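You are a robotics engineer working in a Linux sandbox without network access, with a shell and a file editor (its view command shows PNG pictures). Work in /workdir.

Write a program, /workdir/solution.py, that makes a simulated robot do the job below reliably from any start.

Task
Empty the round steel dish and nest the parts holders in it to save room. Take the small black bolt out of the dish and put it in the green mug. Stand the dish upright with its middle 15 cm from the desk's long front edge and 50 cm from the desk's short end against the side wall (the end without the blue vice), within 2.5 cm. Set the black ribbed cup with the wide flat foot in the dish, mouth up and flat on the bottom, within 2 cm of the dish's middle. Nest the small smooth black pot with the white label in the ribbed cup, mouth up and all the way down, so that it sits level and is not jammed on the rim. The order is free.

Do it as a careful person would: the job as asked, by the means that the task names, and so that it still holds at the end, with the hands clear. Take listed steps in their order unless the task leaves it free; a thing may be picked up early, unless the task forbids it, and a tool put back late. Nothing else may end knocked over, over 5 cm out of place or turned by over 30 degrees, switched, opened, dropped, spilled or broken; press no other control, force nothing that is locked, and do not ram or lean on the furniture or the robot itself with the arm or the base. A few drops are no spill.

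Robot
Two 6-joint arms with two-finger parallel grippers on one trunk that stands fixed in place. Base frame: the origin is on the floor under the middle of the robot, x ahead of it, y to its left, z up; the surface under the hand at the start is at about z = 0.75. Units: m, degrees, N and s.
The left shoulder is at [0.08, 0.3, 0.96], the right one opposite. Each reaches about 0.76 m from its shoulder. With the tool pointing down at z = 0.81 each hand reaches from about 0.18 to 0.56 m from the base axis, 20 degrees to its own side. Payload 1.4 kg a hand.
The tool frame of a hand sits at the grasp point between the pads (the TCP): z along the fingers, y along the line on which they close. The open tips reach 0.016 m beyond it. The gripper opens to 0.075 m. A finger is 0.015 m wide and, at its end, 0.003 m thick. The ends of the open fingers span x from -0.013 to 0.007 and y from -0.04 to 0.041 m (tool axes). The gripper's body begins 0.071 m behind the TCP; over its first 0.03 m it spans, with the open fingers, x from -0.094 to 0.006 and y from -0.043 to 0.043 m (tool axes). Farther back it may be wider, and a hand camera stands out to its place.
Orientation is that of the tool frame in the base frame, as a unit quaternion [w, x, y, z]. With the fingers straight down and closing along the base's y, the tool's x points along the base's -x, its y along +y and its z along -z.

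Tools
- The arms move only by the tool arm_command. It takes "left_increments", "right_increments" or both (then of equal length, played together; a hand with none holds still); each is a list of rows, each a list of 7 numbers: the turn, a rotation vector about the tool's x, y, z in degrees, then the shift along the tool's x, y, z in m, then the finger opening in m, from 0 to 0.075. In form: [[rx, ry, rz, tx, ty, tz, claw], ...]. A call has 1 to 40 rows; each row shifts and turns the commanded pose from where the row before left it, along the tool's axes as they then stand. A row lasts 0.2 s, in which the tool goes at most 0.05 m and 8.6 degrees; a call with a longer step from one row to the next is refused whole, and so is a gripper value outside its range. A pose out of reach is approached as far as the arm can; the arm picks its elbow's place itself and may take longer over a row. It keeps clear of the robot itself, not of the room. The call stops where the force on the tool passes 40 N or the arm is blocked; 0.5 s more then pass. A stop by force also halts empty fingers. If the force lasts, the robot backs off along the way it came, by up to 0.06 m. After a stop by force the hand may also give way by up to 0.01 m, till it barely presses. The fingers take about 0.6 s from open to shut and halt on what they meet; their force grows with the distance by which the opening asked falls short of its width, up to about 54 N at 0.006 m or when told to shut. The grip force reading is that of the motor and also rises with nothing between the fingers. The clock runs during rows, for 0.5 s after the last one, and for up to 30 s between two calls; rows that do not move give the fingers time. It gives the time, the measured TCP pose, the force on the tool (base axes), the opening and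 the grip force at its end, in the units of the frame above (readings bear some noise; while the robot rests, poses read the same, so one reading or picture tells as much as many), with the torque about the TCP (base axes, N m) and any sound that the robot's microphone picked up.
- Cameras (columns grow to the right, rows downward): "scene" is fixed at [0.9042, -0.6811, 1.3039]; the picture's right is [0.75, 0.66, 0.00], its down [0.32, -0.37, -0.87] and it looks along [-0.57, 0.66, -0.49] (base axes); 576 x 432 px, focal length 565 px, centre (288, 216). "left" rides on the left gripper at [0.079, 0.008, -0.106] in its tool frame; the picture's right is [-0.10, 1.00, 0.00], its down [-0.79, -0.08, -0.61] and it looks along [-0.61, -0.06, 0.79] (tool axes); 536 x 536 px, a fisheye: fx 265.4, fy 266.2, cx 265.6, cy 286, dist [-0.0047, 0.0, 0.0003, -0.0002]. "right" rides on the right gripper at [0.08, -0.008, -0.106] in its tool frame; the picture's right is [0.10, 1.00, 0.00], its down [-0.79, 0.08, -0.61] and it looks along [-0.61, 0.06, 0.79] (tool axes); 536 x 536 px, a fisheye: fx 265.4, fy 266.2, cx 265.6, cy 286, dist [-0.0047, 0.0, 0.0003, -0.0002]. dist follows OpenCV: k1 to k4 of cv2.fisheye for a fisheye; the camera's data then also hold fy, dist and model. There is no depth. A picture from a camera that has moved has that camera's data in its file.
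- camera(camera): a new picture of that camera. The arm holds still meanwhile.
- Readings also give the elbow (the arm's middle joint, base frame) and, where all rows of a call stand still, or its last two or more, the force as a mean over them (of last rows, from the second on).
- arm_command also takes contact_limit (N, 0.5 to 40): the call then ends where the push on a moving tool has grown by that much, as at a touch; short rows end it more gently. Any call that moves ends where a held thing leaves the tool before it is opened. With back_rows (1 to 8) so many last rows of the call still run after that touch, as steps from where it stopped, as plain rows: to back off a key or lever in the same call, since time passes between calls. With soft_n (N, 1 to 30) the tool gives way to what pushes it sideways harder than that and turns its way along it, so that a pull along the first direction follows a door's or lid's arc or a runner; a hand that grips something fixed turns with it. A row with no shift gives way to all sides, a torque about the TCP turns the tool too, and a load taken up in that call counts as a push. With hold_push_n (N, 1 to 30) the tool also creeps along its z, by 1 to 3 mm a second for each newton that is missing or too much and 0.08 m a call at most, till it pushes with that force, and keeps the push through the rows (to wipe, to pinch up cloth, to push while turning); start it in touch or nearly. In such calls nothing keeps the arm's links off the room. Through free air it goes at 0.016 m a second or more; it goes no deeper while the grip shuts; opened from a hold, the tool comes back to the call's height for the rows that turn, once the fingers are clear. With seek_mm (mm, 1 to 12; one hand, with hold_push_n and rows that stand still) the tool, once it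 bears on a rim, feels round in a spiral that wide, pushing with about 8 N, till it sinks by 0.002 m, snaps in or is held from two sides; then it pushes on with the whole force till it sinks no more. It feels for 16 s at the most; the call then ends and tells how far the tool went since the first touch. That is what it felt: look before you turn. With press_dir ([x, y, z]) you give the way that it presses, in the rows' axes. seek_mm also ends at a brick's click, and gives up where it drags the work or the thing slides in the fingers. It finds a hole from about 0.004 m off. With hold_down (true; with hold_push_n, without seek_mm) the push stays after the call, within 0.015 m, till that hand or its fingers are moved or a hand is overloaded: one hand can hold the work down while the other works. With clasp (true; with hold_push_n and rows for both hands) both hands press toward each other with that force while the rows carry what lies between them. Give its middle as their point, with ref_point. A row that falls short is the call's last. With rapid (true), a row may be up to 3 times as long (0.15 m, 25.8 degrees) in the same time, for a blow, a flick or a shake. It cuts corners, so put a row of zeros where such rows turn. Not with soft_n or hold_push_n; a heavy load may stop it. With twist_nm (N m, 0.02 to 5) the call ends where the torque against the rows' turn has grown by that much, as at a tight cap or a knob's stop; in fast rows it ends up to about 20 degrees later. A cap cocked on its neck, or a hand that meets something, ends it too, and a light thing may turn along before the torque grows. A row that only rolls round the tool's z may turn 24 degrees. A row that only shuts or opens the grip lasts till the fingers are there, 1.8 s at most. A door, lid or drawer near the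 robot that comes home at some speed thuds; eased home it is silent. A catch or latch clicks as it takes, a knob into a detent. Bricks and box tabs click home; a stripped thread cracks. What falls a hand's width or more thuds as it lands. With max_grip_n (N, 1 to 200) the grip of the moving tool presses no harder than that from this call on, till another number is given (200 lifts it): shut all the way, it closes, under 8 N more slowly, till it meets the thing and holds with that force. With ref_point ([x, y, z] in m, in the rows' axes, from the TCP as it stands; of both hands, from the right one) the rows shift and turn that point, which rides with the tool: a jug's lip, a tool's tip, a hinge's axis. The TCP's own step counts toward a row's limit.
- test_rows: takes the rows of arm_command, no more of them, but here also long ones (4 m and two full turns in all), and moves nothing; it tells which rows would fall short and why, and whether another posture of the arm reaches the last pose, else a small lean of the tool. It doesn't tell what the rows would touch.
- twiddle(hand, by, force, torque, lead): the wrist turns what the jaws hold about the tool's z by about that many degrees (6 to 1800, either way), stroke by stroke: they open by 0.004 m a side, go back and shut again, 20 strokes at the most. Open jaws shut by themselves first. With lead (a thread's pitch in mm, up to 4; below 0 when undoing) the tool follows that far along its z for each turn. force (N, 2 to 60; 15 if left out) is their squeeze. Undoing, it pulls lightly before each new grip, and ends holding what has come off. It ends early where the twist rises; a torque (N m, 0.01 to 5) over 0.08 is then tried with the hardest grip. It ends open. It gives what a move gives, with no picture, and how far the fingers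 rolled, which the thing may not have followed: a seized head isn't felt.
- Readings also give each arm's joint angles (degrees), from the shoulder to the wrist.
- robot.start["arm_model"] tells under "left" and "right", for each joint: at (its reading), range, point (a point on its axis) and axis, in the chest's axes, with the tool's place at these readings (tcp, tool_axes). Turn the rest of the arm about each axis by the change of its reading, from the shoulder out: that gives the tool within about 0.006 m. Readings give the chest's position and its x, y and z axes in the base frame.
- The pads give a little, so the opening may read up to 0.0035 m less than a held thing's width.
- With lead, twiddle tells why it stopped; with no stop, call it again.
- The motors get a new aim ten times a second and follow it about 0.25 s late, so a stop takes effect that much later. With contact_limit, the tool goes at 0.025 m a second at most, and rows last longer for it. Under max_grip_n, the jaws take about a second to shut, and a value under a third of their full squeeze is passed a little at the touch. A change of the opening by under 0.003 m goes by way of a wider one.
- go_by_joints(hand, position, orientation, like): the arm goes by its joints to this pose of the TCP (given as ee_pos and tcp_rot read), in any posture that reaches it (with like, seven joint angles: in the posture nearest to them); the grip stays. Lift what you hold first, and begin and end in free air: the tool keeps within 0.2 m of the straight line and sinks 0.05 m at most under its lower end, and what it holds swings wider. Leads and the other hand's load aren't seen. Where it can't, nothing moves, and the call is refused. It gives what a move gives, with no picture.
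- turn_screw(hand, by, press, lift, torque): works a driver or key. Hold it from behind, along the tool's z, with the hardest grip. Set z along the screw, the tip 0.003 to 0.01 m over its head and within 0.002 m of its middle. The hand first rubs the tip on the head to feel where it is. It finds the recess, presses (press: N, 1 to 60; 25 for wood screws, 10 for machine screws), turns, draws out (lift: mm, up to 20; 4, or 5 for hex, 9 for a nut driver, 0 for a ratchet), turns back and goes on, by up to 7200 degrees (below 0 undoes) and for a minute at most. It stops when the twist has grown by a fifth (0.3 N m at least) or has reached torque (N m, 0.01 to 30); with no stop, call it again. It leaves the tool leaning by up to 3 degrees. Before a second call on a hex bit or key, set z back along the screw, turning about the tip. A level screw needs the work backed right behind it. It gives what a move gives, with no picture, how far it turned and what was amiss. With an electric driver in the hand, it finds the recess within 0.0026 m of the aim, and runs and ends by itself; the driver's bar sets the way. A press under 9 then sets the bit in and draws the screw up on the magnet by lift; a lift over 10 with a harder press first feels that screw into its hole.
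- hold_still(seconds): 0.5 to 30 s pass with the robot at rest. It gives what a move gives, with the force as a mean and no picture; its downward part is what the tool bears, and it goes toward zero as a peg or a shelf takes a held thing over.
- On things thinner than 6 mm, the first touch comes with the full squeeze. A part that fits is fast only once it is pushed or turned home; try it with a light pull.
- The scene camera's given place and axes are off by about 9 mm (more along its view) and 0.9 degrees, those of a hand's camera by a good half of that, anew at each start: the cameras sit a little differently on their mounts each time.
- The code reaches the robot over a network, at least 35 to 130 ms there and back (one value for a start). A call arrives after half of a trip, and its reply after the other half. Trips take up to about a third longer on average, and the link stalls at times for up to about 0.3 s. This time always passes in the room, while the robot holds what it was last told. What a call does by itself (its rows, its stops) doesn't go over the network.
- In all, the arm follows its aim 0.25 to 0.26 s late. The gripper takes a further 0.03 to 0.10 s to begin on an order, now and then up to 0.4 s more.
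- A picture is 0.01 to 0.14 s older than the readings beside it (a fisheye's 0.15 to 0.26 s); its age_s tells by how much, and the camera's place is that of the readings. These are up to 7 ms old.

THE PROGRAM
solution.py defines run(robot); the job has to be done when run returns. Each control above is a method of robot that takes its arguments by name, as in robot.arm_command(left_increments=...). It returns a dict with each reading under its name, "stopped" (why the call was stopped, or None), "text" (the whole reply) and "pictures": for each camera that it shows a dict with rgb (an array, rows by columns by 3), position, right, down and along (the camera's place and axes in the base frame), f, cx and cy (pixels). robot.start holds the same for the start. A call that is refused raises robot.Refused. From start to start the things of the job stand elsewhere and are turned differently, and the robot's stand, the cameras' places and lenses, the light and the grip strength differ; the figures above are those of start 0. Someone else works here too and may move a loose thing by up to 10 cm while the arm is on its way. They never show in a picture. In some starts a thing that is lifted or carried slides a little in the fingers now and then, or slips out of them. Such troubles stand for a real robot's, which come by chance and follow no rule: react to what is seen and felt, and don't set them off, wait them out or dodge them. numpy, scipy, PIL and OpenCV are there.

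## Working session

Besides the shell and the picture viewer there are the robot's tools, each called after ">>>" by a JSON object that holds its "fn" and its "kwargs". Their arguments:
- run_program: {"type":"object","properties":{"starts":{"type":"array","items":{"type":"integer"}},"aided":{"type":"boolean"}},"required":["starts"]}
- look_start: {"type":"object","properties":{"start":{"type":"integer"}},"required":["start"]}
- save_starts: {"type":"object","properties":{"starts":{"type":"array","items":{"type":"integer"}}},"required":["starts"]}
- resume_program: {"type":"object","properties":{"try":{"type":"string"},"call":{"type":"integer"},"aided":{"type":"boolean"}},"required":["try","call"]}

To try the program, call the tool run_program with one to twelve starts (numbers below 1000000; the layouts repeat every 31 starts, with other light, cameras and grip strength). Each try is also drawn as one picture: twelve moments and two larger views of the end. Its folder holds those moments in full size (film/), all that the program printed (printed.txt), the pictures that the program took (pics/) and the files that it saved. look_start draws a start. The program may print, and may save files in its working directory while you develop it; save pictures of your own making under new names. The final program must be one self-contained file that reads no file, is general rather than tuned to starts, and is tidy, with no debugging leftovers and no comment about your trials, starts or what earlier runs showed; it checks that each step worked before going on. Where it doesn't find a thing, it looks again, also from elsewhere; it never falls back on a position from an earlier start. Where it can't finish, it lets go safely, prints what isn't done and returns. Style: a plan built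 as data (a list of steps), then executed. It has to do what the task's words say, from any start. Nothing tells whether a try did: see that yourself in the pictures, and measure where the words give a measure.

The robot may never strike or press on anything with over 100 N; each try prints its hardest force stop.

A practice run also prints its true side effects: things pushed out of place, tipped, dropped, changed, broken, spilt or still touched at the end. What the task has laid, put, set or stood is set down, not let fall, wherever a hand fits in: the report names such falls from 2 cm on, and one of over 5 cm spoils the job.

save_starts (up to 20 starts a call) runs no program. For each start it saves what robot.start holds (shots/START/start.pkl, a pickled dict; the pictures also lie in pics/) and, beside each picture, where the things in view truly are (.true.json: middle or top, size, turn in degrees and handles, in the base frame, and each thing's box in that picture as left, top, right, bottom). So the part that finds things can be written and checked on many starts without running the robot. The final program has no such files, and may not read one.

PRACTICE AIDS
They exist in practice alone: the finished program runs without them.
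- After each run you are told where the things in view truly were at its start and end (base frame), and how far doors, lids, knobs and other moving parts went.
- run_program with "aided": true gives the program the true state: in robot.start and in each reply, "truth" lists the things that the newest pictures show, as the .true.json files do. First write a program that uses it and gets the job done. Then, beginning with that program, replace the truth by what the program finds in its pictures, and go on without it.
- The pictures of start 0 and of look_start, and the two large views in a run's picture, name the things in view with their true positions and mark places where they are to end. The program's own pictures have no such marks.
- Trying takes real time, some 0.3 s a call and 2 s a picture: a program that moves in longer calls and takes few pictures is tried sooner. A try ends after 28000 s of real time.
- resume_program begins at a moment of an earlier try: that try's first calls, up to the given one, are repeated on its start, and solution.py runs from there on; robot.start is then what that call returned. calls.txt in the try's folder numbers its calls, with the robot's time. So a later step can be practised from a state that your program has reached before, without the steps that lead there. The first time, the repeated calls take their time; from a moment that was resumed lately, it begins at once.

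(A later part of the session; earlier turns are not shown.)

View /workdir/dev/m1.png

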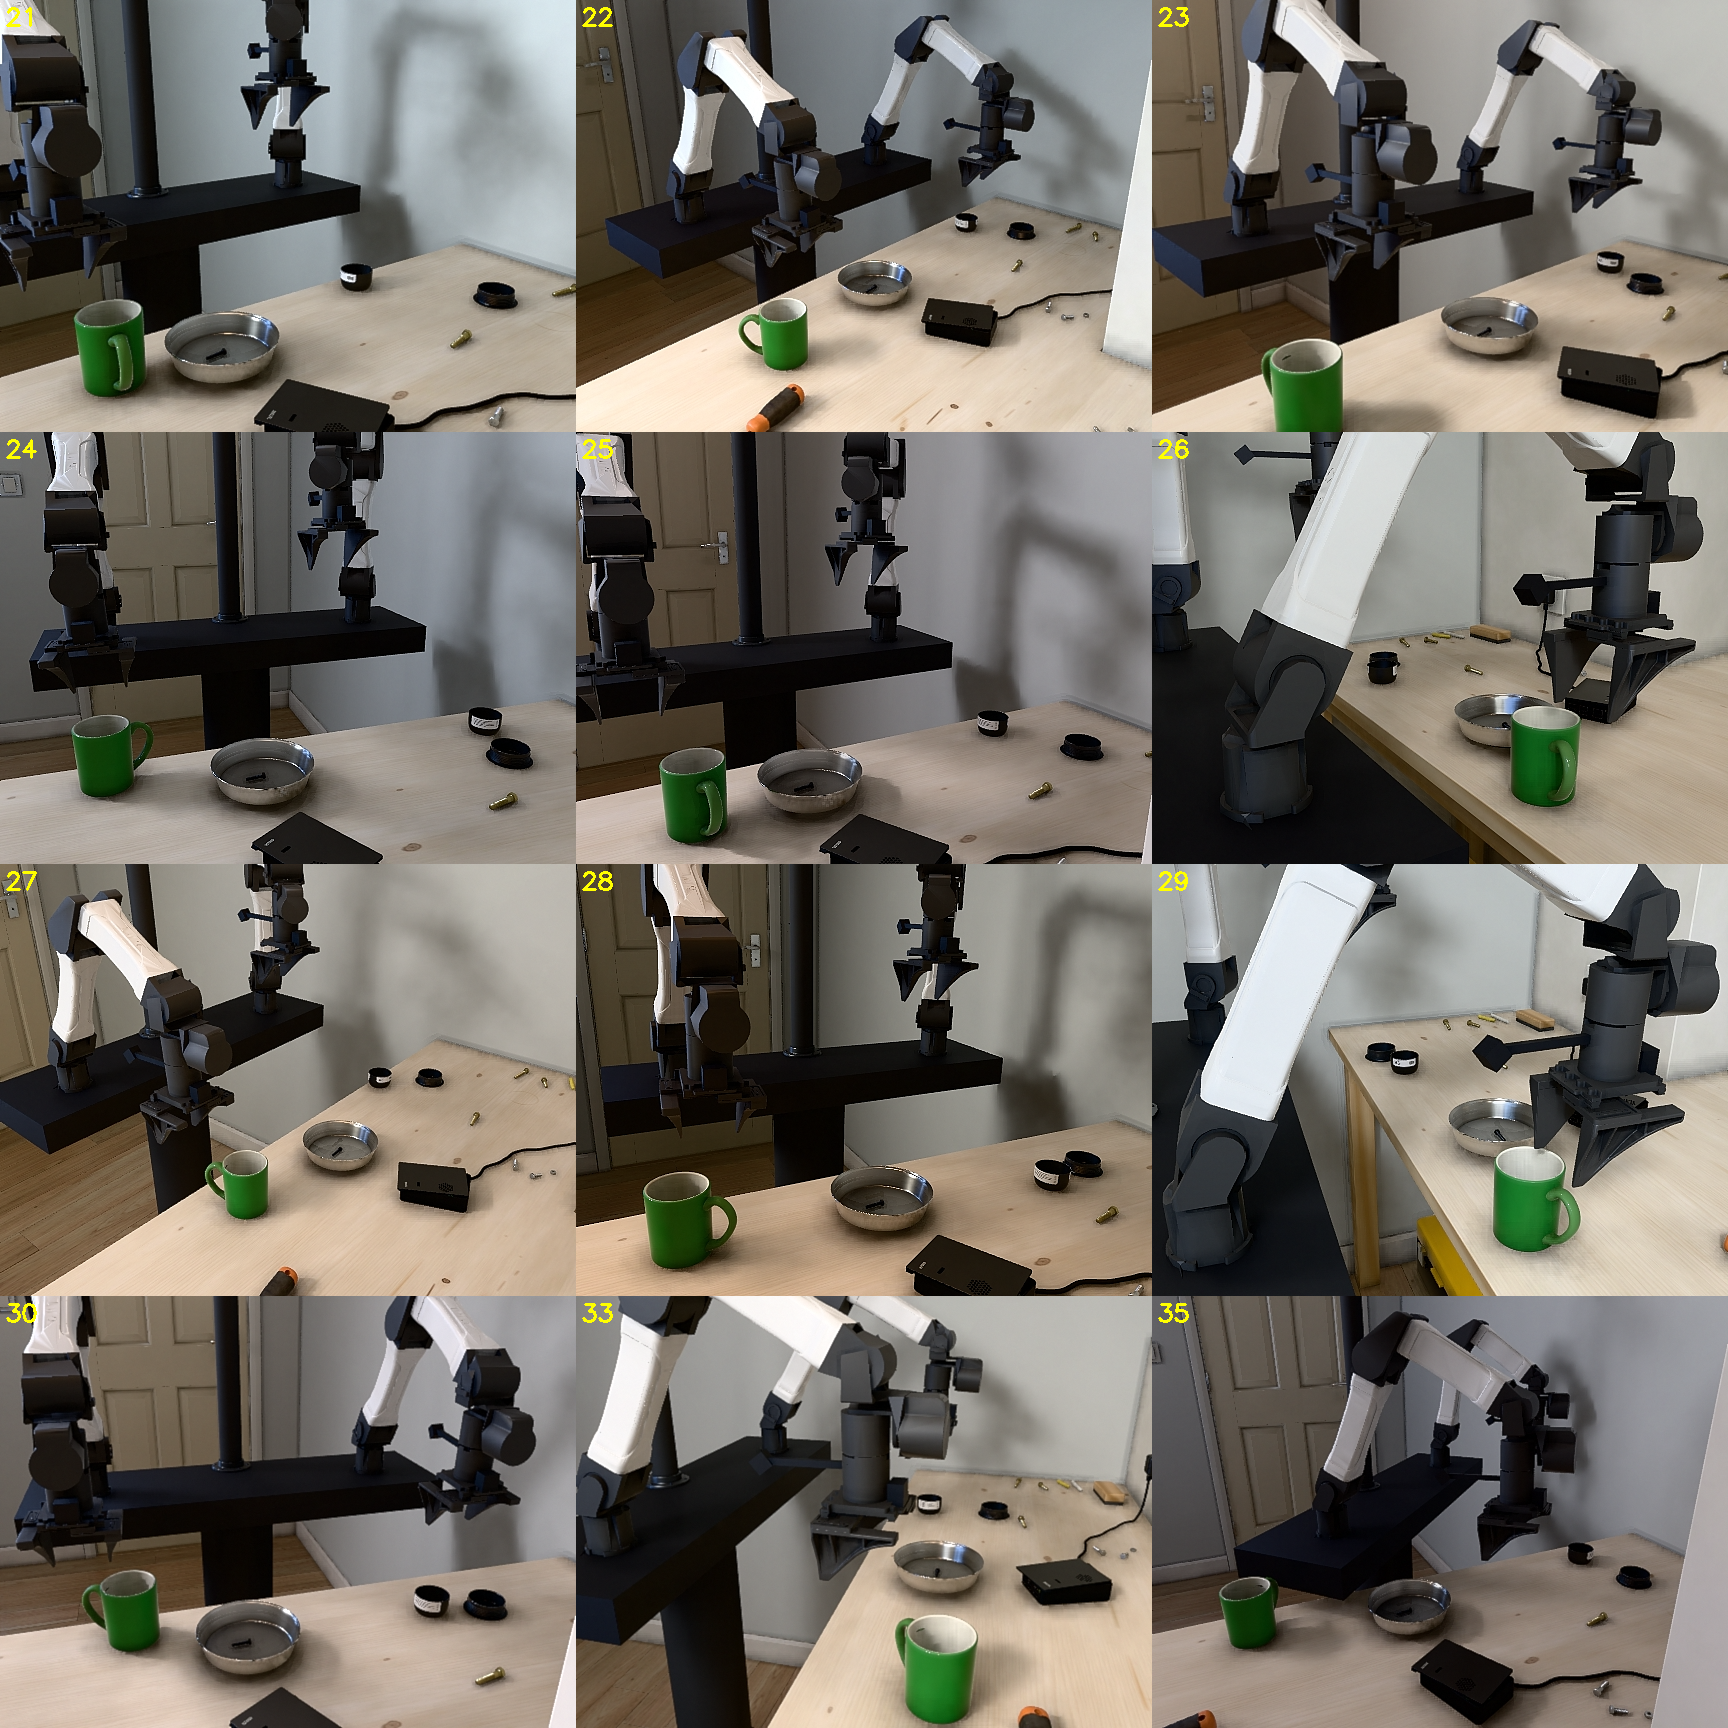

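```bash
cd /workdir; python3 - <<'E'
import pickle,numpy as np
from scipy.spatial.transform import Rotation as Ro
np.set_printoptions(precision=4,suppress=True)
for s in range(8):
    d=pickle.load(open(f'shots/{s}/start.pkl','rb'))
    for h in ('left','right'):
        q=d[h+'_tcp_rot']; R=Ro.from_quat(q[1:]+q[:1]).as_matrix(); p=d['pictures'][h]
        print(s,h,R.T@(p['position']-d[h+'_ee_pos']),R.T@p['right'],R.T@p['along'])
E
cat > solution.py <<'E'
import numpy as np, pickle, time, os
def run(robot):
    print(os.getcwd(), os.listdir('.'), [a for a in dir(robot) if not a.startswith('_')])
    def show(tag,r):
        print(tag, r['time'], r['right_ee_pos'], r['right_tcp_rot'], r['right_wrist_force'], r['right_width'], r['stopped'], list(r.get('pictures',{})))
    show('start',robot.start)
    t=time.time()
    r=robot.arm_command(right_increments=[[0,0,0,0,0,-0.04,0.075]]*2); show('up',r); print(r['text']); print(r.keys(), time.time()-t)
    for i in range(2):
        r=robot.arm_command(right_increments=[[0,0,0,0,0,0,0.075]]); show('zero',r)
    for i in range(4):
        r=robot.arm_command(right_increments=[[0,0,0,0,0.002,0,0.075]]); show('y2',r)
    for i in range(4):
        r=robot.arm_command(right_increments=[[0,0,0,0,0,0.002,0.075]]); show('z2',r)
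    for w in (0.05,0.025,0.0):
        r=robot.arm_command(right_increments=[[0,0,0,0,0,0,w]]); show('w',r)
        t=time.time(); r=robot.camera(camera='right'); print(r['text'],time.time()-t)
    r=robot.test_rows(right_increments=[[0,0,0,-0.3,0,0,0.075]]); print(r)
    r=robot.hold_still(seconds=0.5); print(r['text'])
    r=robot.go_by_joints(hand='right',position=[0.4,-0.2,0.95],orientation=[0,0,1,0]); show('gbj',r); print(r['text'])
    r=robot.camera(camera='scene')
E
```

```text
0 left [ 0.0791  0.0085 -0.1067] [-0.0985  0.9951  0.0003] [-0.6087 -0.0604  0.791 ]
0 right [ 0.0803 -0.0079 -0.1062] [ 0.0962  0.9954 -0.0007] [-0.6093  0.0593  0.7907]
1 left [ 0.0799  0.0082 -0.1073] [-0.097   0.9953 -0.0011] [-0.609  -0.0583  0.7911]
1 right [ 0.0798 -0.009  -0.1064] [ 0.0975  0.9952 -0.0006] [-0.6082  0.0601  0.7915]
2 left [ 0.0801  0.0084 -0.1067] [-0.098   0.9952 -0.0015] [-0.6091 -0.0589  0.791 ]
2 right [ 0.0791 -0.0091 -0.1061] [ 0.0981  0.9951 -0.0008] [-0.6102  0.0608  0.7898]
3 left [ 0.0789  0.008  -0.1064] [-0.0989  0.9951  0.0013] [-0.6098 -0.0616  0.7901]
3 right [ 0.0803 -0.0074 -0.1062] [0.0978 0.9951 0.0001] [-0.6107  0.06    0.7896]
4 left [ 0.0802  0.0074 -0.1068] [-0.0978  0.9952  0.0021] [-0.6094 -0.0616  0.7905]
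4 right [ 0.0787 -0.0077 -0.1063] [0.0963 0.9953 0.0017] [-0.6105  0.0577  0.7899]
5 left [ 0.079   0.0078 -0.1066] [-0.0993  0.9951 -0.0009] [-0.6094 -0.06    0.7906]
5 right [ 0.0798 -0.0071 -0.1064] [0.0965 0.9953 0.0004] [-0.6086  0.0587  0.7913]
6 left [ 0.0809  0.0085 -0.1061] [-0.0987  0.9951 -0.0011] [-0.611  -0.0598  0.7895]
6 right [ 0.0801 -0.0087 -0.1063] [ 0.0965  0.9954 -0.0016] [-0.6098  0.0604  0.7903]
7 left [ 0.0797  0.0086 -0.1064] [-0.098   0.9952  0.0014] [-0.6079 -0.061   0.7917]
7 right [ 0.08   -0.0089 -0.1061] [ 0.0962  0.9953 -0.0013] [-0.6075  0.0597  0.7922]
```

>>> {"fn": "run_program", "kwargs": {"starts": [0], "aided": true}}

```text
start 0: the program ran to its end; ended at 14 s after 21 calls; force stops 0; side effects: none; picture: runs/004_start0/film.png
truly, at the start (base frame, m): short five-millimetre bolt middle [0.51, -0.091, 0.767], turned -90.0 degrees; mug middle [0.502, -0.349, 0.797], turned -79.0 degrees; steel parts dish middle [0.51, -0.08, 0.771], turned -90.0 degrees; desk front strip top [0.495, -0.55, 0.75], turned -90.0 degrees; ribbed end cap middle [0.563, 0.26, 0.762], turned 111.0 degrees; small black pot middle [0.405, 0.206, 0.767], turned -80.0 degrees; medium eight-millimetre bolt middle [0.658, 0.223, 0.755], turned -80.0 degrees; cross screwdriver middle [0.665, -0.5, 0.765], turned -82.0 degrees; long eight-millimetre bolt middle [0.651, 0.513, 0.755], turned -100.0 degrees; short eight-millimetre bolt middle [0.716, 0.499, 0.755], turned -60.0 degrees; vented controller lid middle [0.709, -0.072, 0.784], turned -61.0 degrees; black controller box middle [0.716, -0.069, 0.766], turned -69.0 degrees; yellow bolt middle [0.665, -0.64, 0.768], turned -78.0 degrees; yellow nut middle [0.665, -0.64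, 0.764], turned -78.0 degrees
truly, at the end (base frame, m): short five-millimetre bolt middle [0.51, -0.091, 0.767], turned -90.0 degrees; mug middle [0.502, -0.349, 0.797], turned -79.0 degrees; steel parts dish middle [0.51, -0.08, 0.771], turned -90.0 degrees; desk front strip top [0.495, -0.55, 0.75], turned -90.0 degrees; ribbed end cap middle [0.563, 0.26, 0.762], turned 111.0 degrees; small black pot middle [0.405, 0.206, 0.767], turned -80.0 degrees; medium eight-millimetre bolt middle [0.658, 0.223, 0.755], turned -80.0 degrees; long eight-millimetre bolt middle [0.651, 0.513, 0.755], turned -100.0 degrees; vented controller lid middle [0.709, -0.072, 0.784], turned -61.0 degrees; black controller box middle [0.716, -0.069, 0.766], turned -69.0 degrees; short eight-millimetre bolt middle [0.716, 0.499, 0.755], turned -60.0 degrees; cross screwdriver middle [0.665, -0.5, 0.765], turned -82.0 degrees
ntre': [0.658, 0.223, 0.755], 'size': [0.045, 0.015, 0.013], 'yaw': -80.0, 'tilt': 4, 'foot_top_z': [0.748, 0.763]}, {'name': 'long eight-millimetre bolt', 'centre': [0.651, 0.513, 0.755], 'size': [0.055, 0.015, 0.013], 'yaw': -100.0, 'tilt': 3, 'foot_top_z': [0.747, 0.763]}, {'name': 'cross screwdriver', 'centre': [0.665, -0.5, 0.765], 'size': [0.204, 0.034, 0.031], 'yaw': -82.0, 'tilt': 0, 'foot_top_z': [0.75, 0.781], 'handles': [[0.657, -0.444, 0.765]]}, {'name': 'short eight-millimetre bolt', 'centre': [0.716, 0.499, 0.755], 'size': [0.035, 0.015, 0.013], 'yaw': -60.0, 'tilt': 5, 'foot_top_z': [0.748, 0.763]}, {'name': 'vented controller lid', 'centre': [0.709, -0.072, 0.784], 'size': [0.084, 0.122, 0.004], 'yaw': -61.0, 'tilt': 0, 'foot_top_z': [0.782, 0.786]}, {'name': 'black controller box', 'centre': [0.716, -0.069, 0.766], 'size': [0.08, 0.118, 0.032],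 'yaw': -69.0, 'tilt': 0, 'foot_top_z': [0.75, 0.782]}], 'pictures': {}}
time: 13.3
left_ee_pos: [0.3983, 0.2978, 0.8857]
left_tcp_rot: [0.002, 0.007, 1.0, 0.002]
left_wrist_force: [0.1, 1.1, 0.5]
left_mean force: [0.1, -0.18, 0.15]
left_torque: [0.02, -0.02, 0.02]
left_width: 0.0748
left_finger_force: 0.1
left_joint angles: [0.5, 26.7, 0.0, 93.1, 59.9, 90.2, -0.2]
left_elbow: [0.1962, 0.2985, 1.1953]
right_ee_pos: [0.396, -0.2963, 0.9531]
right_tcp_rot: [-0.004, 0.0, 1.0, -0.004]
right_wrist_force: [-1.4, -1.4, -1.4]
right_mean force: [-1.88, -0.35, -1.43]
right_torque: [0.01, 0.0, 0.01]
right_width: 0.0
right_finger_force: 42.4
right_joint angles: [0.7, 24.7, 0.0, 80.7, 75.2, 90.4, 0.8]
right_elbow: [0.1907, -0.2967, 1.2009]
chest position: [0.0001, 0.0, 0.96]
chest axes: [[1.0, 0.0, 0.0], [0.0, 1.0, 0.0], [0.0, 0.0, 1.0]]
gbj 14.3 [0.3999, -0.2016, 0.9515] [0.003, -0.001, 1.0, -0.001] [-6.3, -0.5, -1.5] 0.0 None []
time: 14.3
left_ee_pos: [0.3982, 0.2978, 0.8857]
left_tcp_rot: [0.002, 0.007, 1.0, 0.002]
left_wrist_force: [1.0, 0.0, -0.2]
left_torque: [-0.01, 0.02, 0.01]
left_width: 0.0748
left_finger_force: 0.0
left_joint angles: [0.5, 26.7, 0.0, 93.1, 59.9, 90.2, -0.2]
left_elbow: [0.1996, 0.2959, 1.1957]
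right_ee_pos: [0.3999, -0.2016, 0.9515]
right_tcp_rot: [0.003, -0.001, 1.0, -0.001]
right_wrist_force: [-6.3, -0.5, -1.5]
right_torque: [0.01, -0.03, 0.04]
right_width: 0.0
right_finger_force: 42.1
right_joint angles: [14.5, 27.7, 0.0, 76.5, 75.5, 90.2, 14.3]
right_elbow: [0.1965, -0.2669, 1.194]
chest position: [0.0001, 0.0, 0.96]
chest axes: [[1.0, 0.0, 0.0], [0.0, 1.0, 0.0], [0.0, 0.0, 1.0]]
```

```bash
cd /workdir; ls -R runs/004_start0 | head -70; cut -c1-260 runs/004_start0/printed.txt | grep -v '^left_\|^chest\|^right_' | head -60; cat runs/004_start0/calls.txt | cut -c1-150
```

```text
runs/004_start0:
calls.txt
film
film.png
pics
printed.txt
solution.py

runs/004_start0/film:
00_0s.png
01_0s.png
02_6s.png
03_6s.png
04_6s.png
05_11s.png
06_11s.png
07_14s.png
08_14s.png
09_14s.png
10_14s.png
11_14s.png

runs/004_start0/pics:
000_left.json
000_left.png
000_right.json
000_right.png
000_scene.json
000_scene.png
014_right.json
014_right.png
017_right.json
017_right.png
019_right.json
019_right.png
023_scene.json
023_scene.png
/workdir/runs/004_start0 ['.link', 'solution.py', 'printed.txt', 'pics'] ['Refused', 'start']
start 0.0 [0.3969, -0.303, 0.8847] [0.0, 0.0, 1.0, -0.003] [-0.7, -0.1, 0.4] 0.075 None ['scene', 'right', 'left']
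up 1.0 [0.3958, -0.3036, 0.9591] [-0.008, 0.002, 1.0, -0.003] [-1.9, -0.1, -1.7] 0.075 None []
time: 1.0
right joints allow a turn about the tool's z of: [120.0, -120.0]
dict_keys(['stopped', 'text', 'time', 'left_ee_pos', 'left_tcp_rot', 'left_wrist_force', 'left_torque', 'left_width', 'left_finger_force', 'left_joint angles', 'left_elbow', 'right_ee_pos', 'right_tcp_rot', 'right_wrist_force', 'right_torque', 'right_width', '
zero 1.8 [0.3959, -0.3034, 0.9591] [-0.007, 0.001, 1.0, -0.003] [-0.2, -0.1, -1.4] 0.075 None []
zero 2.6 [0.3959, -0.3034, 0.9592] [-0.007, 0.001, 1.0, -0.003] [-0.6, -0.2, -2.5] 0.075 None []
y2 3.4 [0.3958, -0.3027, 0.9594] [-0.007, 0.0, 1.0, -0.003] [2.1, -0.2, -0.6] 0.075 None []
y2 4.1 [0.396, -0.3019, 0.9592] [-0.007, 0.001, 1.0, -0.003] [1.2, -1.0, -0.6] 0.075 None []
y2 4.9 [0.3958, -0.2992, 0.9594] [-0.007, 0.0, 1.0, -0.003] [-1.1, -1.0, -2.3] 0.075 None []
y2 5.7 [0.3959, -0.2974, 0.9594] [-0.007, 0.0, 1.0, -0.003] [0.9, -0.8, -0.6] 0.075 None []
z2 6.5 [0.3962, -0.297, 0.9593] [-0.006, 0.0, 1.0, -0.003] [2.2, -0.6, -0.1] 0.075 None []
z2 7.3 [0.3972, -0.2964, 0.9582] [-0.004, 0.0, 1.0, -0.003] [2.0, -0.8, 1.0] 0.075 None []
z2 8.1 [0.3974, -0.296, 0.9561] [-0.003, 0.0, 1.0, -0.003] [4.4, -0.3, 1.0] 0.075 None []
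z2 8.9 [0.3972, -0.2963, 0.9542] [-0.003, 0.0, 1.0, -0.003] [7.2, -0.4, 1.3] 0.075 None []
w 9.8 [0.3965, -0.2963, 0.9528] [-0.003, 0.0, 1.0, -0.003] [4.1, -0.5, 1.4] 0.0499 None []
taken 1.5923795700073242
w 10.9 [0.3964, -0.2964, 0.9528] [-0.004, 0.001, 1.0, -0.002] [-0.2, -0.7, -1.2] 0.0251 None []
taken 1.500476360321045
w 12.0 [0.396, -0.2964, 0.9531] [-0.004, 0.001, 1.0, -0.004] [-1.5, -0.1, -1.8] 0.0 None []
taken 1.3258435726165771
{'stopped': None, 'text': 'right hand would fall short: row 1 (row 1: joint 4 at its end (1 is at the shoulder); short by 0.224 m and 0.0 degrees; no clear posture reaches the last pose from here)', 'right hand would fall short': 'row 1 (row 1: joint 4 at its 
time: 13.3
gbj 14.3 [0.3999, -0.2016, 0.9515] [0.003, -0.001, 1.0, -0.001] [-6.3, -0.5, -1.5] 0.0 None []
time: 14.3
1 1.0 s arm_command
2 1.8 s arm_command
3 2.6 s arm_command
4 3.4 s arm_command
5 4.1 s arm_command
6 4.9 s arm_command
7 5.7 s arm_command
8 6.5 s arm_command
9 7.3 s arm_command
10 8.1 s arm_command
11 8.9 s arm_command
12 9.8 s arm_command
13 9.9 s camera
14 10.9 s arm_command
15 11.0 s camera
16 12.0 s arm_command
17 12.1 s camera
18 12.2 s test_rows
19 13.3 s hold_still
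20 14.3 s go_by_joints
21 14.4 s camera
```

View /workdir/runs/004_start0/film.png

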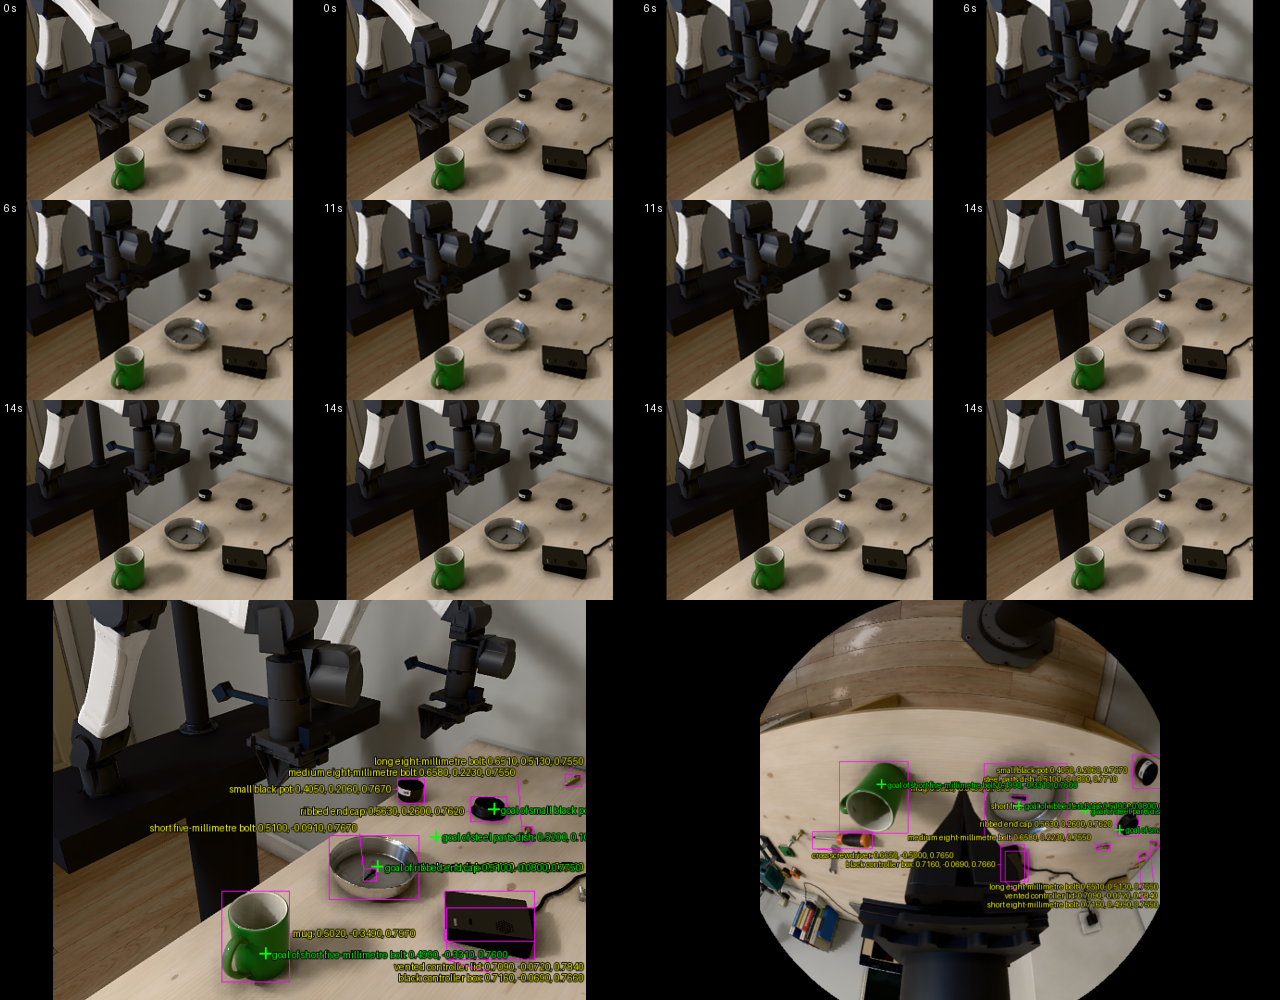

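```bash
cd /workdir; cat > dev/base.py <<'E'
import numpy as np, pickle, cv2
from scipy.spatial.transform import Rotation as Ro
DOWN=np.array([[-1.,0,0],[0,1,0],[0,0,-1]])
def pose(r,h):
    q=r[h+'_tcp_rot']; return np.array(r[h+'_ee_pos']),Ro.from_quat(list(q[1:])+[q[0]]).as_matrix()
def orient(yaw,lean=0,roll=0):
    return Ro.from_euler('z',yaw,degrees=True).as_matrix()@Ro.from_euler('y',-lean,degrees=True).as_matrix()@Ro.from_euler('z',roll,degrees=True).as_matrix()@DOWN
def rows_to(p0,R0,p1,R1,w,step=0.045,ang=8):
    rv=Ro.from_matrix(R0.T@R1).as_rotvec(); n=max(1,int(np.ceil(max(np.linalg.norm(p1-p0)/step,np.degrees(np.linalg.norm(rv))/ang))))
    rows=[];R=R0
    for i in range(n):
        rows.append([*np.degrees(rv/n),*(R.T@(p1-p0)/n),w]); R=R@Ro.from_rotvec(rv/n).as_matrix()
    return [[float(a) for a in r] for r in rows]
class B:
    def __init__(s,robot): s.robot=robot; s.r=robot.start; s.log=[]; s.w={'left':.075,'right':.075}
    def go(s,h,p,R,n=1,w=None,**k):
        if w is not None: s.w[h]=w
        for i in range(n):
            s.r=s.robot.arm_command(**{h+'_increments':rows_to(*pose(s.r,h),np.array(p,float),R,s.w[h])},**k)
            if s.r['stopped']: print('STOP',s.r['stopped']); break
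        a,b=pose(s.r,h); print(h,np.round(p,3),'err',np.round((a-p)*1000,1),np.round(Ro.from_matrix(b@R.T).as_rotvec(degrees=True),1),s.r[h+'_joint angles'],s.r[h+'_wrist_force'])
    def pic(s,c,tag=''):
        s.r=s.robot.camera(camera=c); s.log.append((c,tag,s.r)); return s.r['pictures'][c]
    def save(s): pickle.dump((s.robot.start,s.log),open('log.pkl','wb'))
E
cat dev/base.py - > solution.py <<'E'
def run(robot):
    b=B(robot)
    for h,sg in (('right',-1),('left',1)):
        b.go(h,[0.38,sg*0.3,0.95],orient(0))
        for (x,y,z,yaw,lean,roll) in [(0.38,0.3,0.95,0,0,0),(0.45,0.3,0.95,0,-10,0),(0.36,0.3,1.03,0,0,0),(0.4,0.15,0.95,-25,0,0),(0.42,0.05,0.92,-35,15,0),(0.5,0.0,0.9,-35,25,0),(0.55,0.2,0.9,-10,25,0),(0.45,0.2,0.92,-10,0,0),(0.45,0.2,0.92,-10,0,40),(0.45,0.2,0.92,-10,0,-40),(0.45,0.2,0.92,-10,0,0),(0.35,0.25,0.95,0,10,0)]:
            b.go(h,[x,sg*y,z],orient(sg*yaw,lean,roll))
            b.pic(h)
    b.save()
    print('\n'*1500)
E
```

```text
(no output)
```

>>> {"fn": "run_program", "kwargs": {"starts": [0,1,2], "aided": true}}

```text
start 0: the program crashed; ended at 2 s after 3 calls; force stops 0; side effects: none; picture: runs/005_start0/film.png
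truly, at the start (base frame, m): short five-millimetre bolt middle [0.51, -0.091, 0.767], turned -90.0 degrees; mug middle [0.502, -0.349, 0.797], turned -79.0 degrees; steel parts dish middle [0.51, -0.08, 0.771], turned -90.0 degrees; desk front strip top [0.495, -0.55, 0.75], turned -90.0 degrees; ribbed end cap middle [0.563, 0.26, 0.762], turned 111.0 degrees; small black pot middle [0.405, 0.206, 0.767], turned -80.0 degrees; medium eight-millimetre bolt middle [0.658, 0.223, 0.755], turned -80.0 degrees; cross screwdriver middle [0.665, -0.5, 0.765], turned -82.0 degrees; long eight-millimetre bolt middle [0.651, 0.513, 0.755], turned -100.0 degrees; short eight-millimetre bolt middle [0.716, 0.499, 0.755], turned -60.0 degrees; vented controller lid middle [0.709, -0.072, 0.784], turned -61.0 degrees; black controller box middle [0.716, -0.069, 0.766], turned -69.0 degrees; yellow bolt middle [0.665, -0.64, 0.768], turned -78.0 degrees; yellow nut middle [0.665, -0.64, 0.764], turned -78.0 degrees
truly, at the end (base frame, m): short five-millimetre bolt middle [0.51, -0.091, 0.767], turned -90.0 degrees; mug middle [0.502, -0.349, 0.797], turned -79.0 degrees; steel parts dish middle [0.51, -0.08, 0.771], turned -90.0 degrees; desk front strip top [0.495, -0.55, 0.75], turned -90.0 degrees; ribbed end cap middle [0.563, 0.26, 0.762], turned 111.0 degrees; small black pot middle [0.405, 0.206, 0.767], turned -80.0 degrees; medium eight-millimetre bolt middle [0.658, 0.223, 0.755], turned -80.0 degrees; long eight-millimetre bolt middle [0.651, 0.513, 0.755], turned -100.0 degrees; cross screwdriver middle [0.665, -0.5, 0.765], turned -82.0 degrees; short eight-millimetre bolt middle [0.716, 0.499, 0.755], turned -60.0 degrees; vented controller lid middle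 [0.709, -0.072, 0.784], turned -61.0 degrees; black controller box middle [0.716, -0.069, 0.766], turned -69.0 degrees
right [ 0.38 -0.3   0.95] err [-1.7 -1.9 -4.8] [-0.2  0.9  0. ] [-0.2, 21.0, 0.0, 87.7, 72.2, 90.2, -0.2] [-2.4, -0.8, -2.1]
right [ 0.38 -0.3   0.95] err [-0.6 -0.9 -0.5] [-0.2  0.2  0. ] [-0.1, 20.6, 0.0, 87.2, 72.4, 90.2, -0.1] [-0.4, -0.9, -3.0]
Traceback (most recent call last):
  File "solution.py", line 30, in run
    b.go(h,[x,sg*y,z],orient(sg*yaw,lean,roll))
    ~~~~^^^^^^^^^^^^^^^^^^^^^^^^^^^^^^^^^^^^^^^
  File "solution.py", line 19, in go
    s.r=s.robot.arm_command(**{h+'_increments':rows_to(*pose(s.r,h),np.array(p,float),R,s.w[h])},**k)
                                                        ~~~~^^^^^^^
  File "solution.py", line 5, in pose
    q=r[h+'_tcp_rot']; return np.array(r[h+'_ee_pos']),Ro.from_quat(list(q[1:])+[q[0]]).as_matrix()
      ~^^^^^^^^^^^^^^
KeyError: 'right_tcp_rot'

start 1: the program crashed; ended at 2 s after 3 calls; force stops 0; side effects: none; picture: runs/005_start1/film.png
truly, at the start (base frame, m): short five-millimetre bolt middle [0.51, -0.091, 0.767], turned -90.0 degrees; mug middle [0.521, -0.288, 0.797], turned -106.0 degrees; steel parts dish middle [0.51, -0.08, 0.771], turned -90.0 degrees; desk front strip top [0.495, -0.55, 0.75], turned -90.0 degrees; ribbed end cap middle [0.566, 0.252, 0.762], turned 51.0 degrees; small black pot middle [0.435, 0.286, 0.767], turned 64.0 degrees; medium eight-millimetre bolt middle [0.658, 0.223, 0.755], turned -80.0 degrees; cross screwdriver middle [0.665, -0.5, 0.765], turned -82.0 degrees; long eight-millimetre bolt middle [0.651, 0.513, 0.755], turned -100.0 degrees; short eight-millimetre bolt middle [0.716, 0.499, 0.755], turned -60.0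 degrees; vented controller lid middle [0.709, -0.072, 0.784], turned -61.0 degrees; black controller box middle [0.716, -0.069, 0.766], turned -69.0 degrees; yellow bolt middle [0.665, -0.64, 0.768], turned -78.0 degrees; yellow nut middle [0.665, -0.64, 0.764], turned -78.0 degrees
truly, at the end (base frame, m): short five-millimetre bolt middle [0.51, -0.091, 0.767], turned -90.0 degrees; mug middle [0.521, -0.288, 0.797], turned -106.0 degrees; steel parts dish middle [0.51, -0.08, 0.771], turned -90.0 degrees; desk front strip top [0.495, -0.55, 0.75], turned -90.0 degrees; ribbed end cap middle [0.566, 0.252, 0.762], turned 51.0 degrees; small black pot middle [0.435, 0.286, 0.767], turned 64.0 degrees; medium eight-millimetre bolt middle [0.658, 0.223, 0.755], turned -80.0 degrees; long eight-millimetre bolt middle [0.651, 0.513, 0.755], turned -100.0 degrees; cross screwdriver middle [0.665, -0.5, 0.765], turned -82.0 degrees; short eight-millimetre bolt middle [0.716, 0.499, 0.755], turned -60.0 degrees; vented controller lid middle [0.709, -0.072, 0.784], turned -61.0 degrees; black controller box middle [0.716, -0.069, 0.766], turned -69.0 degrees
right [ 0.38 -0.3   0.95] err [-1.7 -1.4 -5.6] [-0.2  0.9  0.1] [-0.1, 21.0, 0.0, 87.8, 72.0, 90.2, -0.2] [-2.6, -0.5, -2.8]
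right [ 0.38 -0.3   0.95] err [ 0.3 -0.7  0.1] [-0.2  0.3  0.2] [0.0, 20.8, 0.0, 86.7, 72.7, 90.2, -0.2] [-1.9, -1.0, -2.3]
Traceback (most recent call last):
  File "solution.py", line 30, in run
    b.go(h,[x,sg*y,z],orient(sg*yaw,lean,roll))
    ~~~~^^^^^^^^^^^^^^^^^^^^^^^^^^^^^^^^^^^^^^^
  File "solution.py", line 19, in go
    s.r=s.robot.arm_command(**{h+'_increments':rows_to(*pose(s.r,h),np.array(p,float),R,s.w[h])},**k)
                                                        ~~~~^^^^^^^
  File "solution.py", line 5, in pose
    q=r[h+'_tcp_rot']; return np.array(r[h+'_ee_pos']),Ro.from_quat(list(q[1:])+[q[0]]).as_matrix()
      ~^^^^^^^^^^^^^^
KeyError: 'right_tcp_rot'

start 2: the program crashed; ended at 2 s after 3 calls; force stops 0; side effects: none; picture: runs/005_start2/film.png
truly, at the start (base frame, m): short five-millimetre bolt middle [0.51, -0.091, 0.767], turned -90.0 degrees; mug middle [0.533, -0.375, 0.797], turned 139.0 degrees; steel parts dish middle [0.51, -0.08, 0.771], turned -90.0 degrees; desk front strip top [0.495, -0.55, 0.75], turned -90.0 degrees; ribbed end cap middle [0.596, 0.266, 0.762], turned -5.0 degrees; small black pot middle [0.452, 0.251, 0.767], turned 91.0 degrees; medium eight-millimetre bolt middle [0.658, 0.223, 0.755], turned -80.0 degrees; cross screwdriver middle [0.665, -0.5, 0.765], turned -82.0 degrees; long eight-millimetre bolt middle [0.651, 0.513, 0.755], turned -100.0 degrees; short eight-millimetre bolt middle [0.716, 0.499, 0.755], turned -60.0 degrees; vented controller lid middle [0.709, -0.072, 0.784], turned -61.0 degrees; black controller box middle [0.716, -0.069, 0.766], turned -69.0 degrees
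truly, at the end (base frame, m): short five-millimetre bolt middle [0.51, -0.091, 0.767], turned -90.0 degrees; mug middle [0.533, -0.375, 0.797], turned 139.0 degrees; steel parts dish middle [0.51, -0.08, 0.771], turned -90.0 degrees; desk front strip top [0.495, -0.55, 0.75], turned -90.0 degrees; ribbed end cap middle [0.596, 0.266, 0.762], turned -5.0 degrees; small black pot middle [0.452, 0.251, 0.767], turned 91.0 degrees; medium eight-millimetre bolt middle [0.658, 0.223, 0.755], turned -80.0 degrees; long eight-millimetre bolt middle [0.651, 0.513, 0.755], turned -100.0 degrees; cross screwdriver middle [0.665, -0.5, 0.765], turned -82.0 degrees; short eight-millimetre bolt middle [0.716, 0.499, 0.755], turned -60.0 degrees; vented controller lid middle [0.709, -0.072, 0.784], turned -61.0 degrees; black controller box middle [0.716, -0.069, 0.766], turned -69.0 degrees
right [ 0.38 -0.3   0.95] err [-1.  -0.3 -2.9] [-0.3  0.5  0.5] [0.1, 20.8, 0.0, 87.4, 72.3, 90.3, -0.3] [-1.0, 0.0, -2.3]
right [ 0.38 -0.3   0.95] err [-0.2 -0.4 -1.1] [0.1 0.5 0.2] [0.0, 20.8, 0.0, 87.0, 72.5, 89.9, -0.3] [-1.8, 0.0, -2.2]
Traceback (most recent call last):
  File "solution.py", line 30, in run
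    b.go(h,[x,sg*y,z],orient(sg*yaw,lean,roll))
    ~~~~^^^^^^^^^^^^^^^^^^^^^^^^^^^^^^^^^^^^^^^
  File "solution.py", line 19, in go
    s.r=s.robot.arm_command(**{h+'_increments':rows_to(*pose(s.r,h),np.array(p,float),R,s.w[h])},**k)
                                                        ~~~~^^^^^^^
  File "solution.py", line 5, in pose
    q=r[h+'_tcp_rot']; return np.array(r[h+'_ee_pos']),Ro.from_quat(list(q[1:])+[q[0]]).as_matrix()
      ~^^^^^^^^^^^^^^
KeyError: 'right_tcp_rot'
```

```bash
cd /workdir; python3 - <<'E'
s=open('dev/base.py').read()
s=s.replace("s.r=s.robot.camera(camera=c); s.log.append((c,tag,s.r)); return s.r['pictures'][c]","r=s.robot.camera(camera=c); s.log.append((c,tag,{**s.r,**r})); return r['pictures'][c]")
open('dev/base.py','w').write(s)
t=open('solution.py').read(); open('solution.py','w').write(s+t[t.index('def run'):])
E
```

```text
(no output)
```

>>> {"fn": "run_program", "kwargs": {"starts": [0,1,2], "aided": true}}

```text
start 0: the program ran to its end; ended at 38 s after 50 calls; force stops 0; side effects: none; picture: runs/006_start0/film.png
truly, at the start (base frame, m): short five-millimetre bolt middle [0.51, -0.091, 0.767], turned -90.0 degrees; mug middle [0.502, -0.349, 0.797], turned -79.0 degrees; steel parts dish middle [0.51, -0.08, 0.771], turned -90.0 degrees; desk front strip top [0.495, -0.55, 0.75], turned -90.0 degrees; ribbed end cap middle [0.563, 0.26, 0.762], turned 111.0 degrees; small black pot middle [0.405, 0.206, 0.767], turned -80.0 degrees; medium eight-millimetre bolt middle [0.658, 0.223, 0.755], turned -80.0 degrees; cross screwdriver middle [0.665, -0.5, 0.765], turned -82.0 degrees; long eight-millimetre bolt middle [0.651, 0.513, 0.755], turned -100.0 degrees; short eight-millimetre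 bolt middle [0.716, 0.499, 0.755], turned -60.0 degrees; vented controller lid middle [0.709, -0.072, 0.784], turned -61.0 degrees; black controller box middle [0.716, -0.069, 0.766], turned -69.0 degrees; yellow bolt middle [0.665, -0.64, 0.768], turned -78.0 degrees; yellow nut middle [0.665, -0.64, 0.764], turned -78.0 degrees
truly, at the end (base frame, m): short five-millimetre bolt middle [0.51, -0.091, 0.767], turned -90.0 degrees; mug middle [0.502, -0.349, 0.797], turned -79.0 degrees; steel parts dish middle [0.51, -0.08, 0.771], turned -90.0 degrees; desk front strip top [0.495, -0.55, 0.75], turned -90.0 degrees; ribbed end cap middle [0.563, 0.26, 0.762], turned 111.0 degrees; small black pot middle [0.405, 0.206, 0.767], turned -80.0 degrees; medium eight-millimetre bolt middle [0.658, 0.223, 0.755], turned -80.0 degrees; vented controller lid middle [0.709, -0.072, 0.784], turned -61.0 degrees; cross screwdriver middle [0.665, -0.5, 0.765], turned -82.0 degrees; black controller box middle [0.716, -0.069, 0.766], turned -69.0 degrees; long eight-millimetre bolt middle [0.651, 0.513, 0.755], turned -100.0 degrees
truly, parts that move: controller power button slides from 0 (shut) to 2 (open) mm: -0 at the start, -0 to -0 on the way, -0 at the end
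2, 31.3, 0.0, 70.3, 78.0, 90.0, -0.2] [-0.5, 0.8, -0.6]
left [0.42 0.05 0.92] err [1.1 0.5 1.6] [-0.3 -0.6  0.1] [34.7, 33.4, 0.0, 74.0, 57.1, 90.0, -0.3] [-0.7, 2.0, 0.5]
left [0.5 0.  0.9] err [ 2.3 -1.9 -4.2] [ 0.3  0.2 -0.4] [34.3, 50.2, 0.0, 52.8, 52.3, 89.6, -1.0] [-11.3, 8.1, -2.0]
left [0.55 0.2  0.9 ] err [ 2.7 -1.4 -8.7] [ 0.4  1.3 -0.7] [11.7, 42.0, 0.0, 67.9, 46.6, 90.5, 0.9] [9.6, -1.9, 0.2]
left [0.45 0.2  0.92] err [-3.1  3.6  0.9] [ 0.5 -0.   0.6] [13.6, 40.2, 0.0, 63.7, 76.2, 90.4, 4.3] [4.8, -0.5, -0.8]
left [0.45 0.2  0.92] err [ 1.2 -3.5 -0.6] [-0.2 -0.2 -0.3] [10.8, 38.5, 0.0, 66.9, 74.5, 89.9, 40.4] [8.8, -2.6, 1.5]
left [0.45 0.2  0.92] err [-0.9  2.7 -0.3] [-0.2 -0.1  1. ] [17.3, 38.8, 0.0, 66.2, 74.9, 89.9, -31.7] [8.1, -1.7, 1.3]
left [0.45 0.2  0.92] err [ 0.4 -2.1  6.6] [-0.3 -0.9 -1. ] [14.3, 40.5, 0.0, 61.8, 76.8, 90.0, 3.3] [-8.6, 2.6, -1.9]
left [0.35 0.25 0.95] err [ 0. -3. -4.] [-0.1  0.9 -0.2] [9.8, 6.5, 0.0, 104.5, 59.9, 91.4, 9.4] [4.7, -1.2, 2.4]

start 1: the program ran to its end; ended at 41 s after 50 calls; force stops 0; side effects: none; picture: runs/006_start1/film.png
truly, at the start (base frame, m): short five-millimetre bolt middle [0.51, -0.091, 0.767], turned -90.0 degrees; mug middle [0.521, -0.288, 0.797], turned -106.0 degrees; steel parts dish middle [0.51, -0.08, 0.771], turned -90.0 degrees; desk front strip top [0.495, -0.55, 0.75], turned -90.0 degrees; ribbed end cap middle [0.566, 0.252, 0.762], turned 51.0 degrees; small black pot middle [0.435, 0.286, 0.767], turned 64.0 degrees; medium eight-millimetre bolt middle [0.658, 0.223, 0.755], turned -80.0 degrees; cross screwdriver middle [0.665, -0.5, 0.765], turned -82.0 degrees; long eight-millimetre bolt middle [0.651, 0.513, 0.755], turned -100.0 degrees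; short eight-millimetre bolt middle [0.716, 0.499, 0.755], turned -60.0 degrees; vented controller lid middle [0.709, -0.072, 0.784], turned -61.0 degrees; black controller box middle [0.716, -0.069, 0.766], turned -69.0 degrees; yellow bolt middle [0.665, -0.64, 0.768], turned -78.0 degrees; yellow nut middle [0.665, -0.64, 0.764], turned -78.0 degrees
truly, at the end (base frame, m): short five-millimetre bolt middle [0.51, -0.091, 0.767], turned -90.0 degrees; mug middle [0.521, -0.288, 0.797], turned -106.0 degrees; steel parts dish middle [0.51, -0.08, 0.771], turned -90.0 degrees; desk front strip top [0.495, -0.55, 0.75], turned -90.0 degrees; ribbed end cap middle [0.566, 0.252, 0.762], turned 51.0 degrees; small black pot middle [0.435, 0.286, 0.767], turned 64.0 degrees; medium eight-millimetre bolt middle [0.658, 0.223, 0.755], turned -80.0 degrees; vented controller lid middle [0.709, -0.072, 0.784], turned -61.0 degrees; cross screwdriver middle [0.665, -0.5, 0.765], turned -82.0 degrees; black controller box middle [0.716, -0.069, 0.766], turned -69.0 degrees; long eight-millimetre bolt middle [0.651, 0.513, 0.755], turned -100.0 degrees
truly, parts that move: controller power button slides from 0 (shut) to 2 (open) mm: -0 at the start, -0 to -0 on the way, -0 at the end
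, 0.0, 70.0, 77.8, 89.8, -0.8] [-7.7, 4.1, -2.5]
left [0.42 0.05 0.92] err [ 2.3 -0.8  2.9] [-0.3 -0.4 -0.3] [34.7, 33.9, 0.0, 72.8, 57.9, 89.8, -0.6] [-4.2, 3.6, 0.8]
left [0.5 0.  0.9] err [-4.4  0.3 -4.5] [ 0.7  0.4 -0.2] [34.6, 48.5, 0.0, 55.8, 51.4, 90.0, -0.7] [-11.3, 7.5, -1.9]
left [0.55 0.2  0.9 ] err [  1.3  -1.3 -10.8] [ 0.2  0.9 -0.6] [11.7, 41.1, 0.0, 70.1, 44.8, 90.5, 1.0] [9.8, -1.5, 0.6]
left [0.45 0.2  0.92] err [0.2 2.  3.4] [ 0.2 -0.5  0.5] [13.7, 40.8, 0.0, 62.0, 76.9, 90.2, 4.3] [-7.3, 1.9, -3.0]
left [0.45 0.2  0.92] err [ 0.4 -1.4 -2.5] [ 0.   0.4 -0.5] [10.5, 38.9, 0.0, 66.7, 74.8, 89.9, 40.0] [9.7, -2.3, 1.5]
left [0.45 0.2  0.92] err [ 0.8  0.9 -0.1] [-0.3 -0.   1. ] [17.4, 39.4, 0.0, 65.2, 75.3, 89.7, -31.6] [11.2, -3.7, 1.2]
left [0.45 0.2  0.92] err [-1.  -3.1  6.6] [-0.5 -0.9 -1.1] [14.4, 40.1, 0.0, 62.5, 76.4, 89.8, 3.3] [-7.5, 1.7, -1.3]
left [0.35 0.25 0.95] err [ 0.9 -1.6 -1.9] [-0.   0.7  0.2] [9.5, 6.4, 0.0, 104.2, 60.2, 91.6, 9.6] [5.3, -1.3, 1.5]

start 2: the program ran to its end; ended at 36 s after 50 calls; force stops 0; side effects: none; picture: runs/006_start2/film.png
truly, at the start (base frame, m): short five-millimetre bolt middle [0.51, -0.091, 0.767], turned -90.0 degrees; mug middle [0.533, -0.375, 0.797], turned 139.0 degrees; steel parts dish middle [0.51, -0.08, 0.771], turned -90.0 degrees; desk front strip top [0.495, -0.55, 0.75], turned -90.0 degrees; ribbed end cap middle [0.596, 0.266, 0.762], turned -5.0 degrees; small black pot middle [0.452, 0.251, 0.767], turned 91.0 degrees; medium eight-millimetre bolt middle [0.658, 0.223, 0.755], turned -80.0 degrees; cross screwdriver middle [0.665, -0.5, 0.765], turned -82.0 degrees; long eight-millimetre bolt middle [0.651, 0.513, 0.755], turned -100.0 degrees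; short eight-millimetre bolt middle [0.716, 0.499, 0.755], turned -60.0 degrees; vented controller lid middle [0.709, -0.072, 0.784], turned -61.0 degrees; black controller box middle [0.716, -0.069, 0.766], turned -69.0 degrees
truly, at the end (base frame, m): short five-millimetre bolt middle [0.51, -0.091, 0.767], turned -90.0 degrees; mug middle [0.533, -0.375, 0.797], turned 139.0 degrees; steel parts dish middle [0.51, -0.08, 0.771], turned -90.0 degrees; desk front strip top [0.495, -0.55, 0.75], turned -90.0 degrees; ribbed end cap middle [0.596, 0.266, 0.762], turned -5.0 degrees; small black pot middle [0.452, 0.251, 0.767], turned 91.0 degrees; medium eight-millimetre bolt middle [0.658, 0.223, 0.755], turned -80.0 degrees; vented controller lid middle [0.709, -0.072, 0.784], turned -61.0 degrees; cross screwdriver middle [0.665, -0.5, 0.765], turned -82.0 degrees; long eight-millimetre bolt middle [0.651, 0.513, 0.755], turned -100.0 degrees; black controller box middle [0.716, -0.069, 0.766], turned -69.0 degrees
truly, parts that move: controller power button slides from 0 (shut) to 2 (open) mm: -0 at the start, -0 to -0 on the way, -0 at the end
, 31.1, 0.0, 70.4, 80.9, 89.1, -0.4] [-5.8, 2.4, -1.0]
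left [0.42 0.05 0.92] err [ 2.8 -1.4  2.8] [-0.4 -0.5  0.1] [34.7, 33.9, 0.0, 72.8, 57.7, 89.9, -0.2] [-4.3, 3.6, 0.4]
left [0.5 0.  0.9] err [-1.7  0.2 -2.7] [ 0.4  0.4 -0.2] [34.4, 49.1, 0.0, 54.3, 52.2, 89.7, -0.8] [-10.1, 7.1, -2.1]
left [0.55 0.2  0.9 ] err [ -1.1  -1.2 -10.1] [ 0.2  1.1 -0.6] [11.7, 40.6, 0.0, 70.7, 44.8, 90.4, 1.0] [8.5, -1.2, -0.7]
left [0.45 0.2  0.92] err [0.  3.3 4.9] [ 0.2 -0.8  0.6] [13.6, 40.2, 0.0, 62.6, 76.4, 90.3, 4.2] [-6.4, 1.9, -1.4]
left [0.45 0.2  0.92] err [ 1.2 -4.2 -5.1] [ 0.1  0.9 -0.7] [10.8, 39.8, 0.0, 65.9, 75.2, 89.9, 40.1] [8.7, -2.3, 1.6]
left [0.45 0.2  0.92] err [0.3 2.7 1.6] [-0.1 -0.3  1.2] [17.2, 38.9, 0.0, 65.6, 75.2, 89.9, -31.6] [6.7, -1.6, 2.2]
left [0.45 0.2  0.92] err [-0.8 -3.5  6. ] [-0.3 -0.9 -1. ] [14.5, 40.3, 0.0, 62.2, 76.6, 90.0, 3.4] [-7.0, 1.4, -2.2]
left [0.35 0.25 0.95] err [ 1.9 -0.8 -0.4] [0.  1.2 0. ] [9.3, 7.0, 0.0, 103.2, 61.1, 91.4, 9.1] [4.0, -0.5, 1.5]
```

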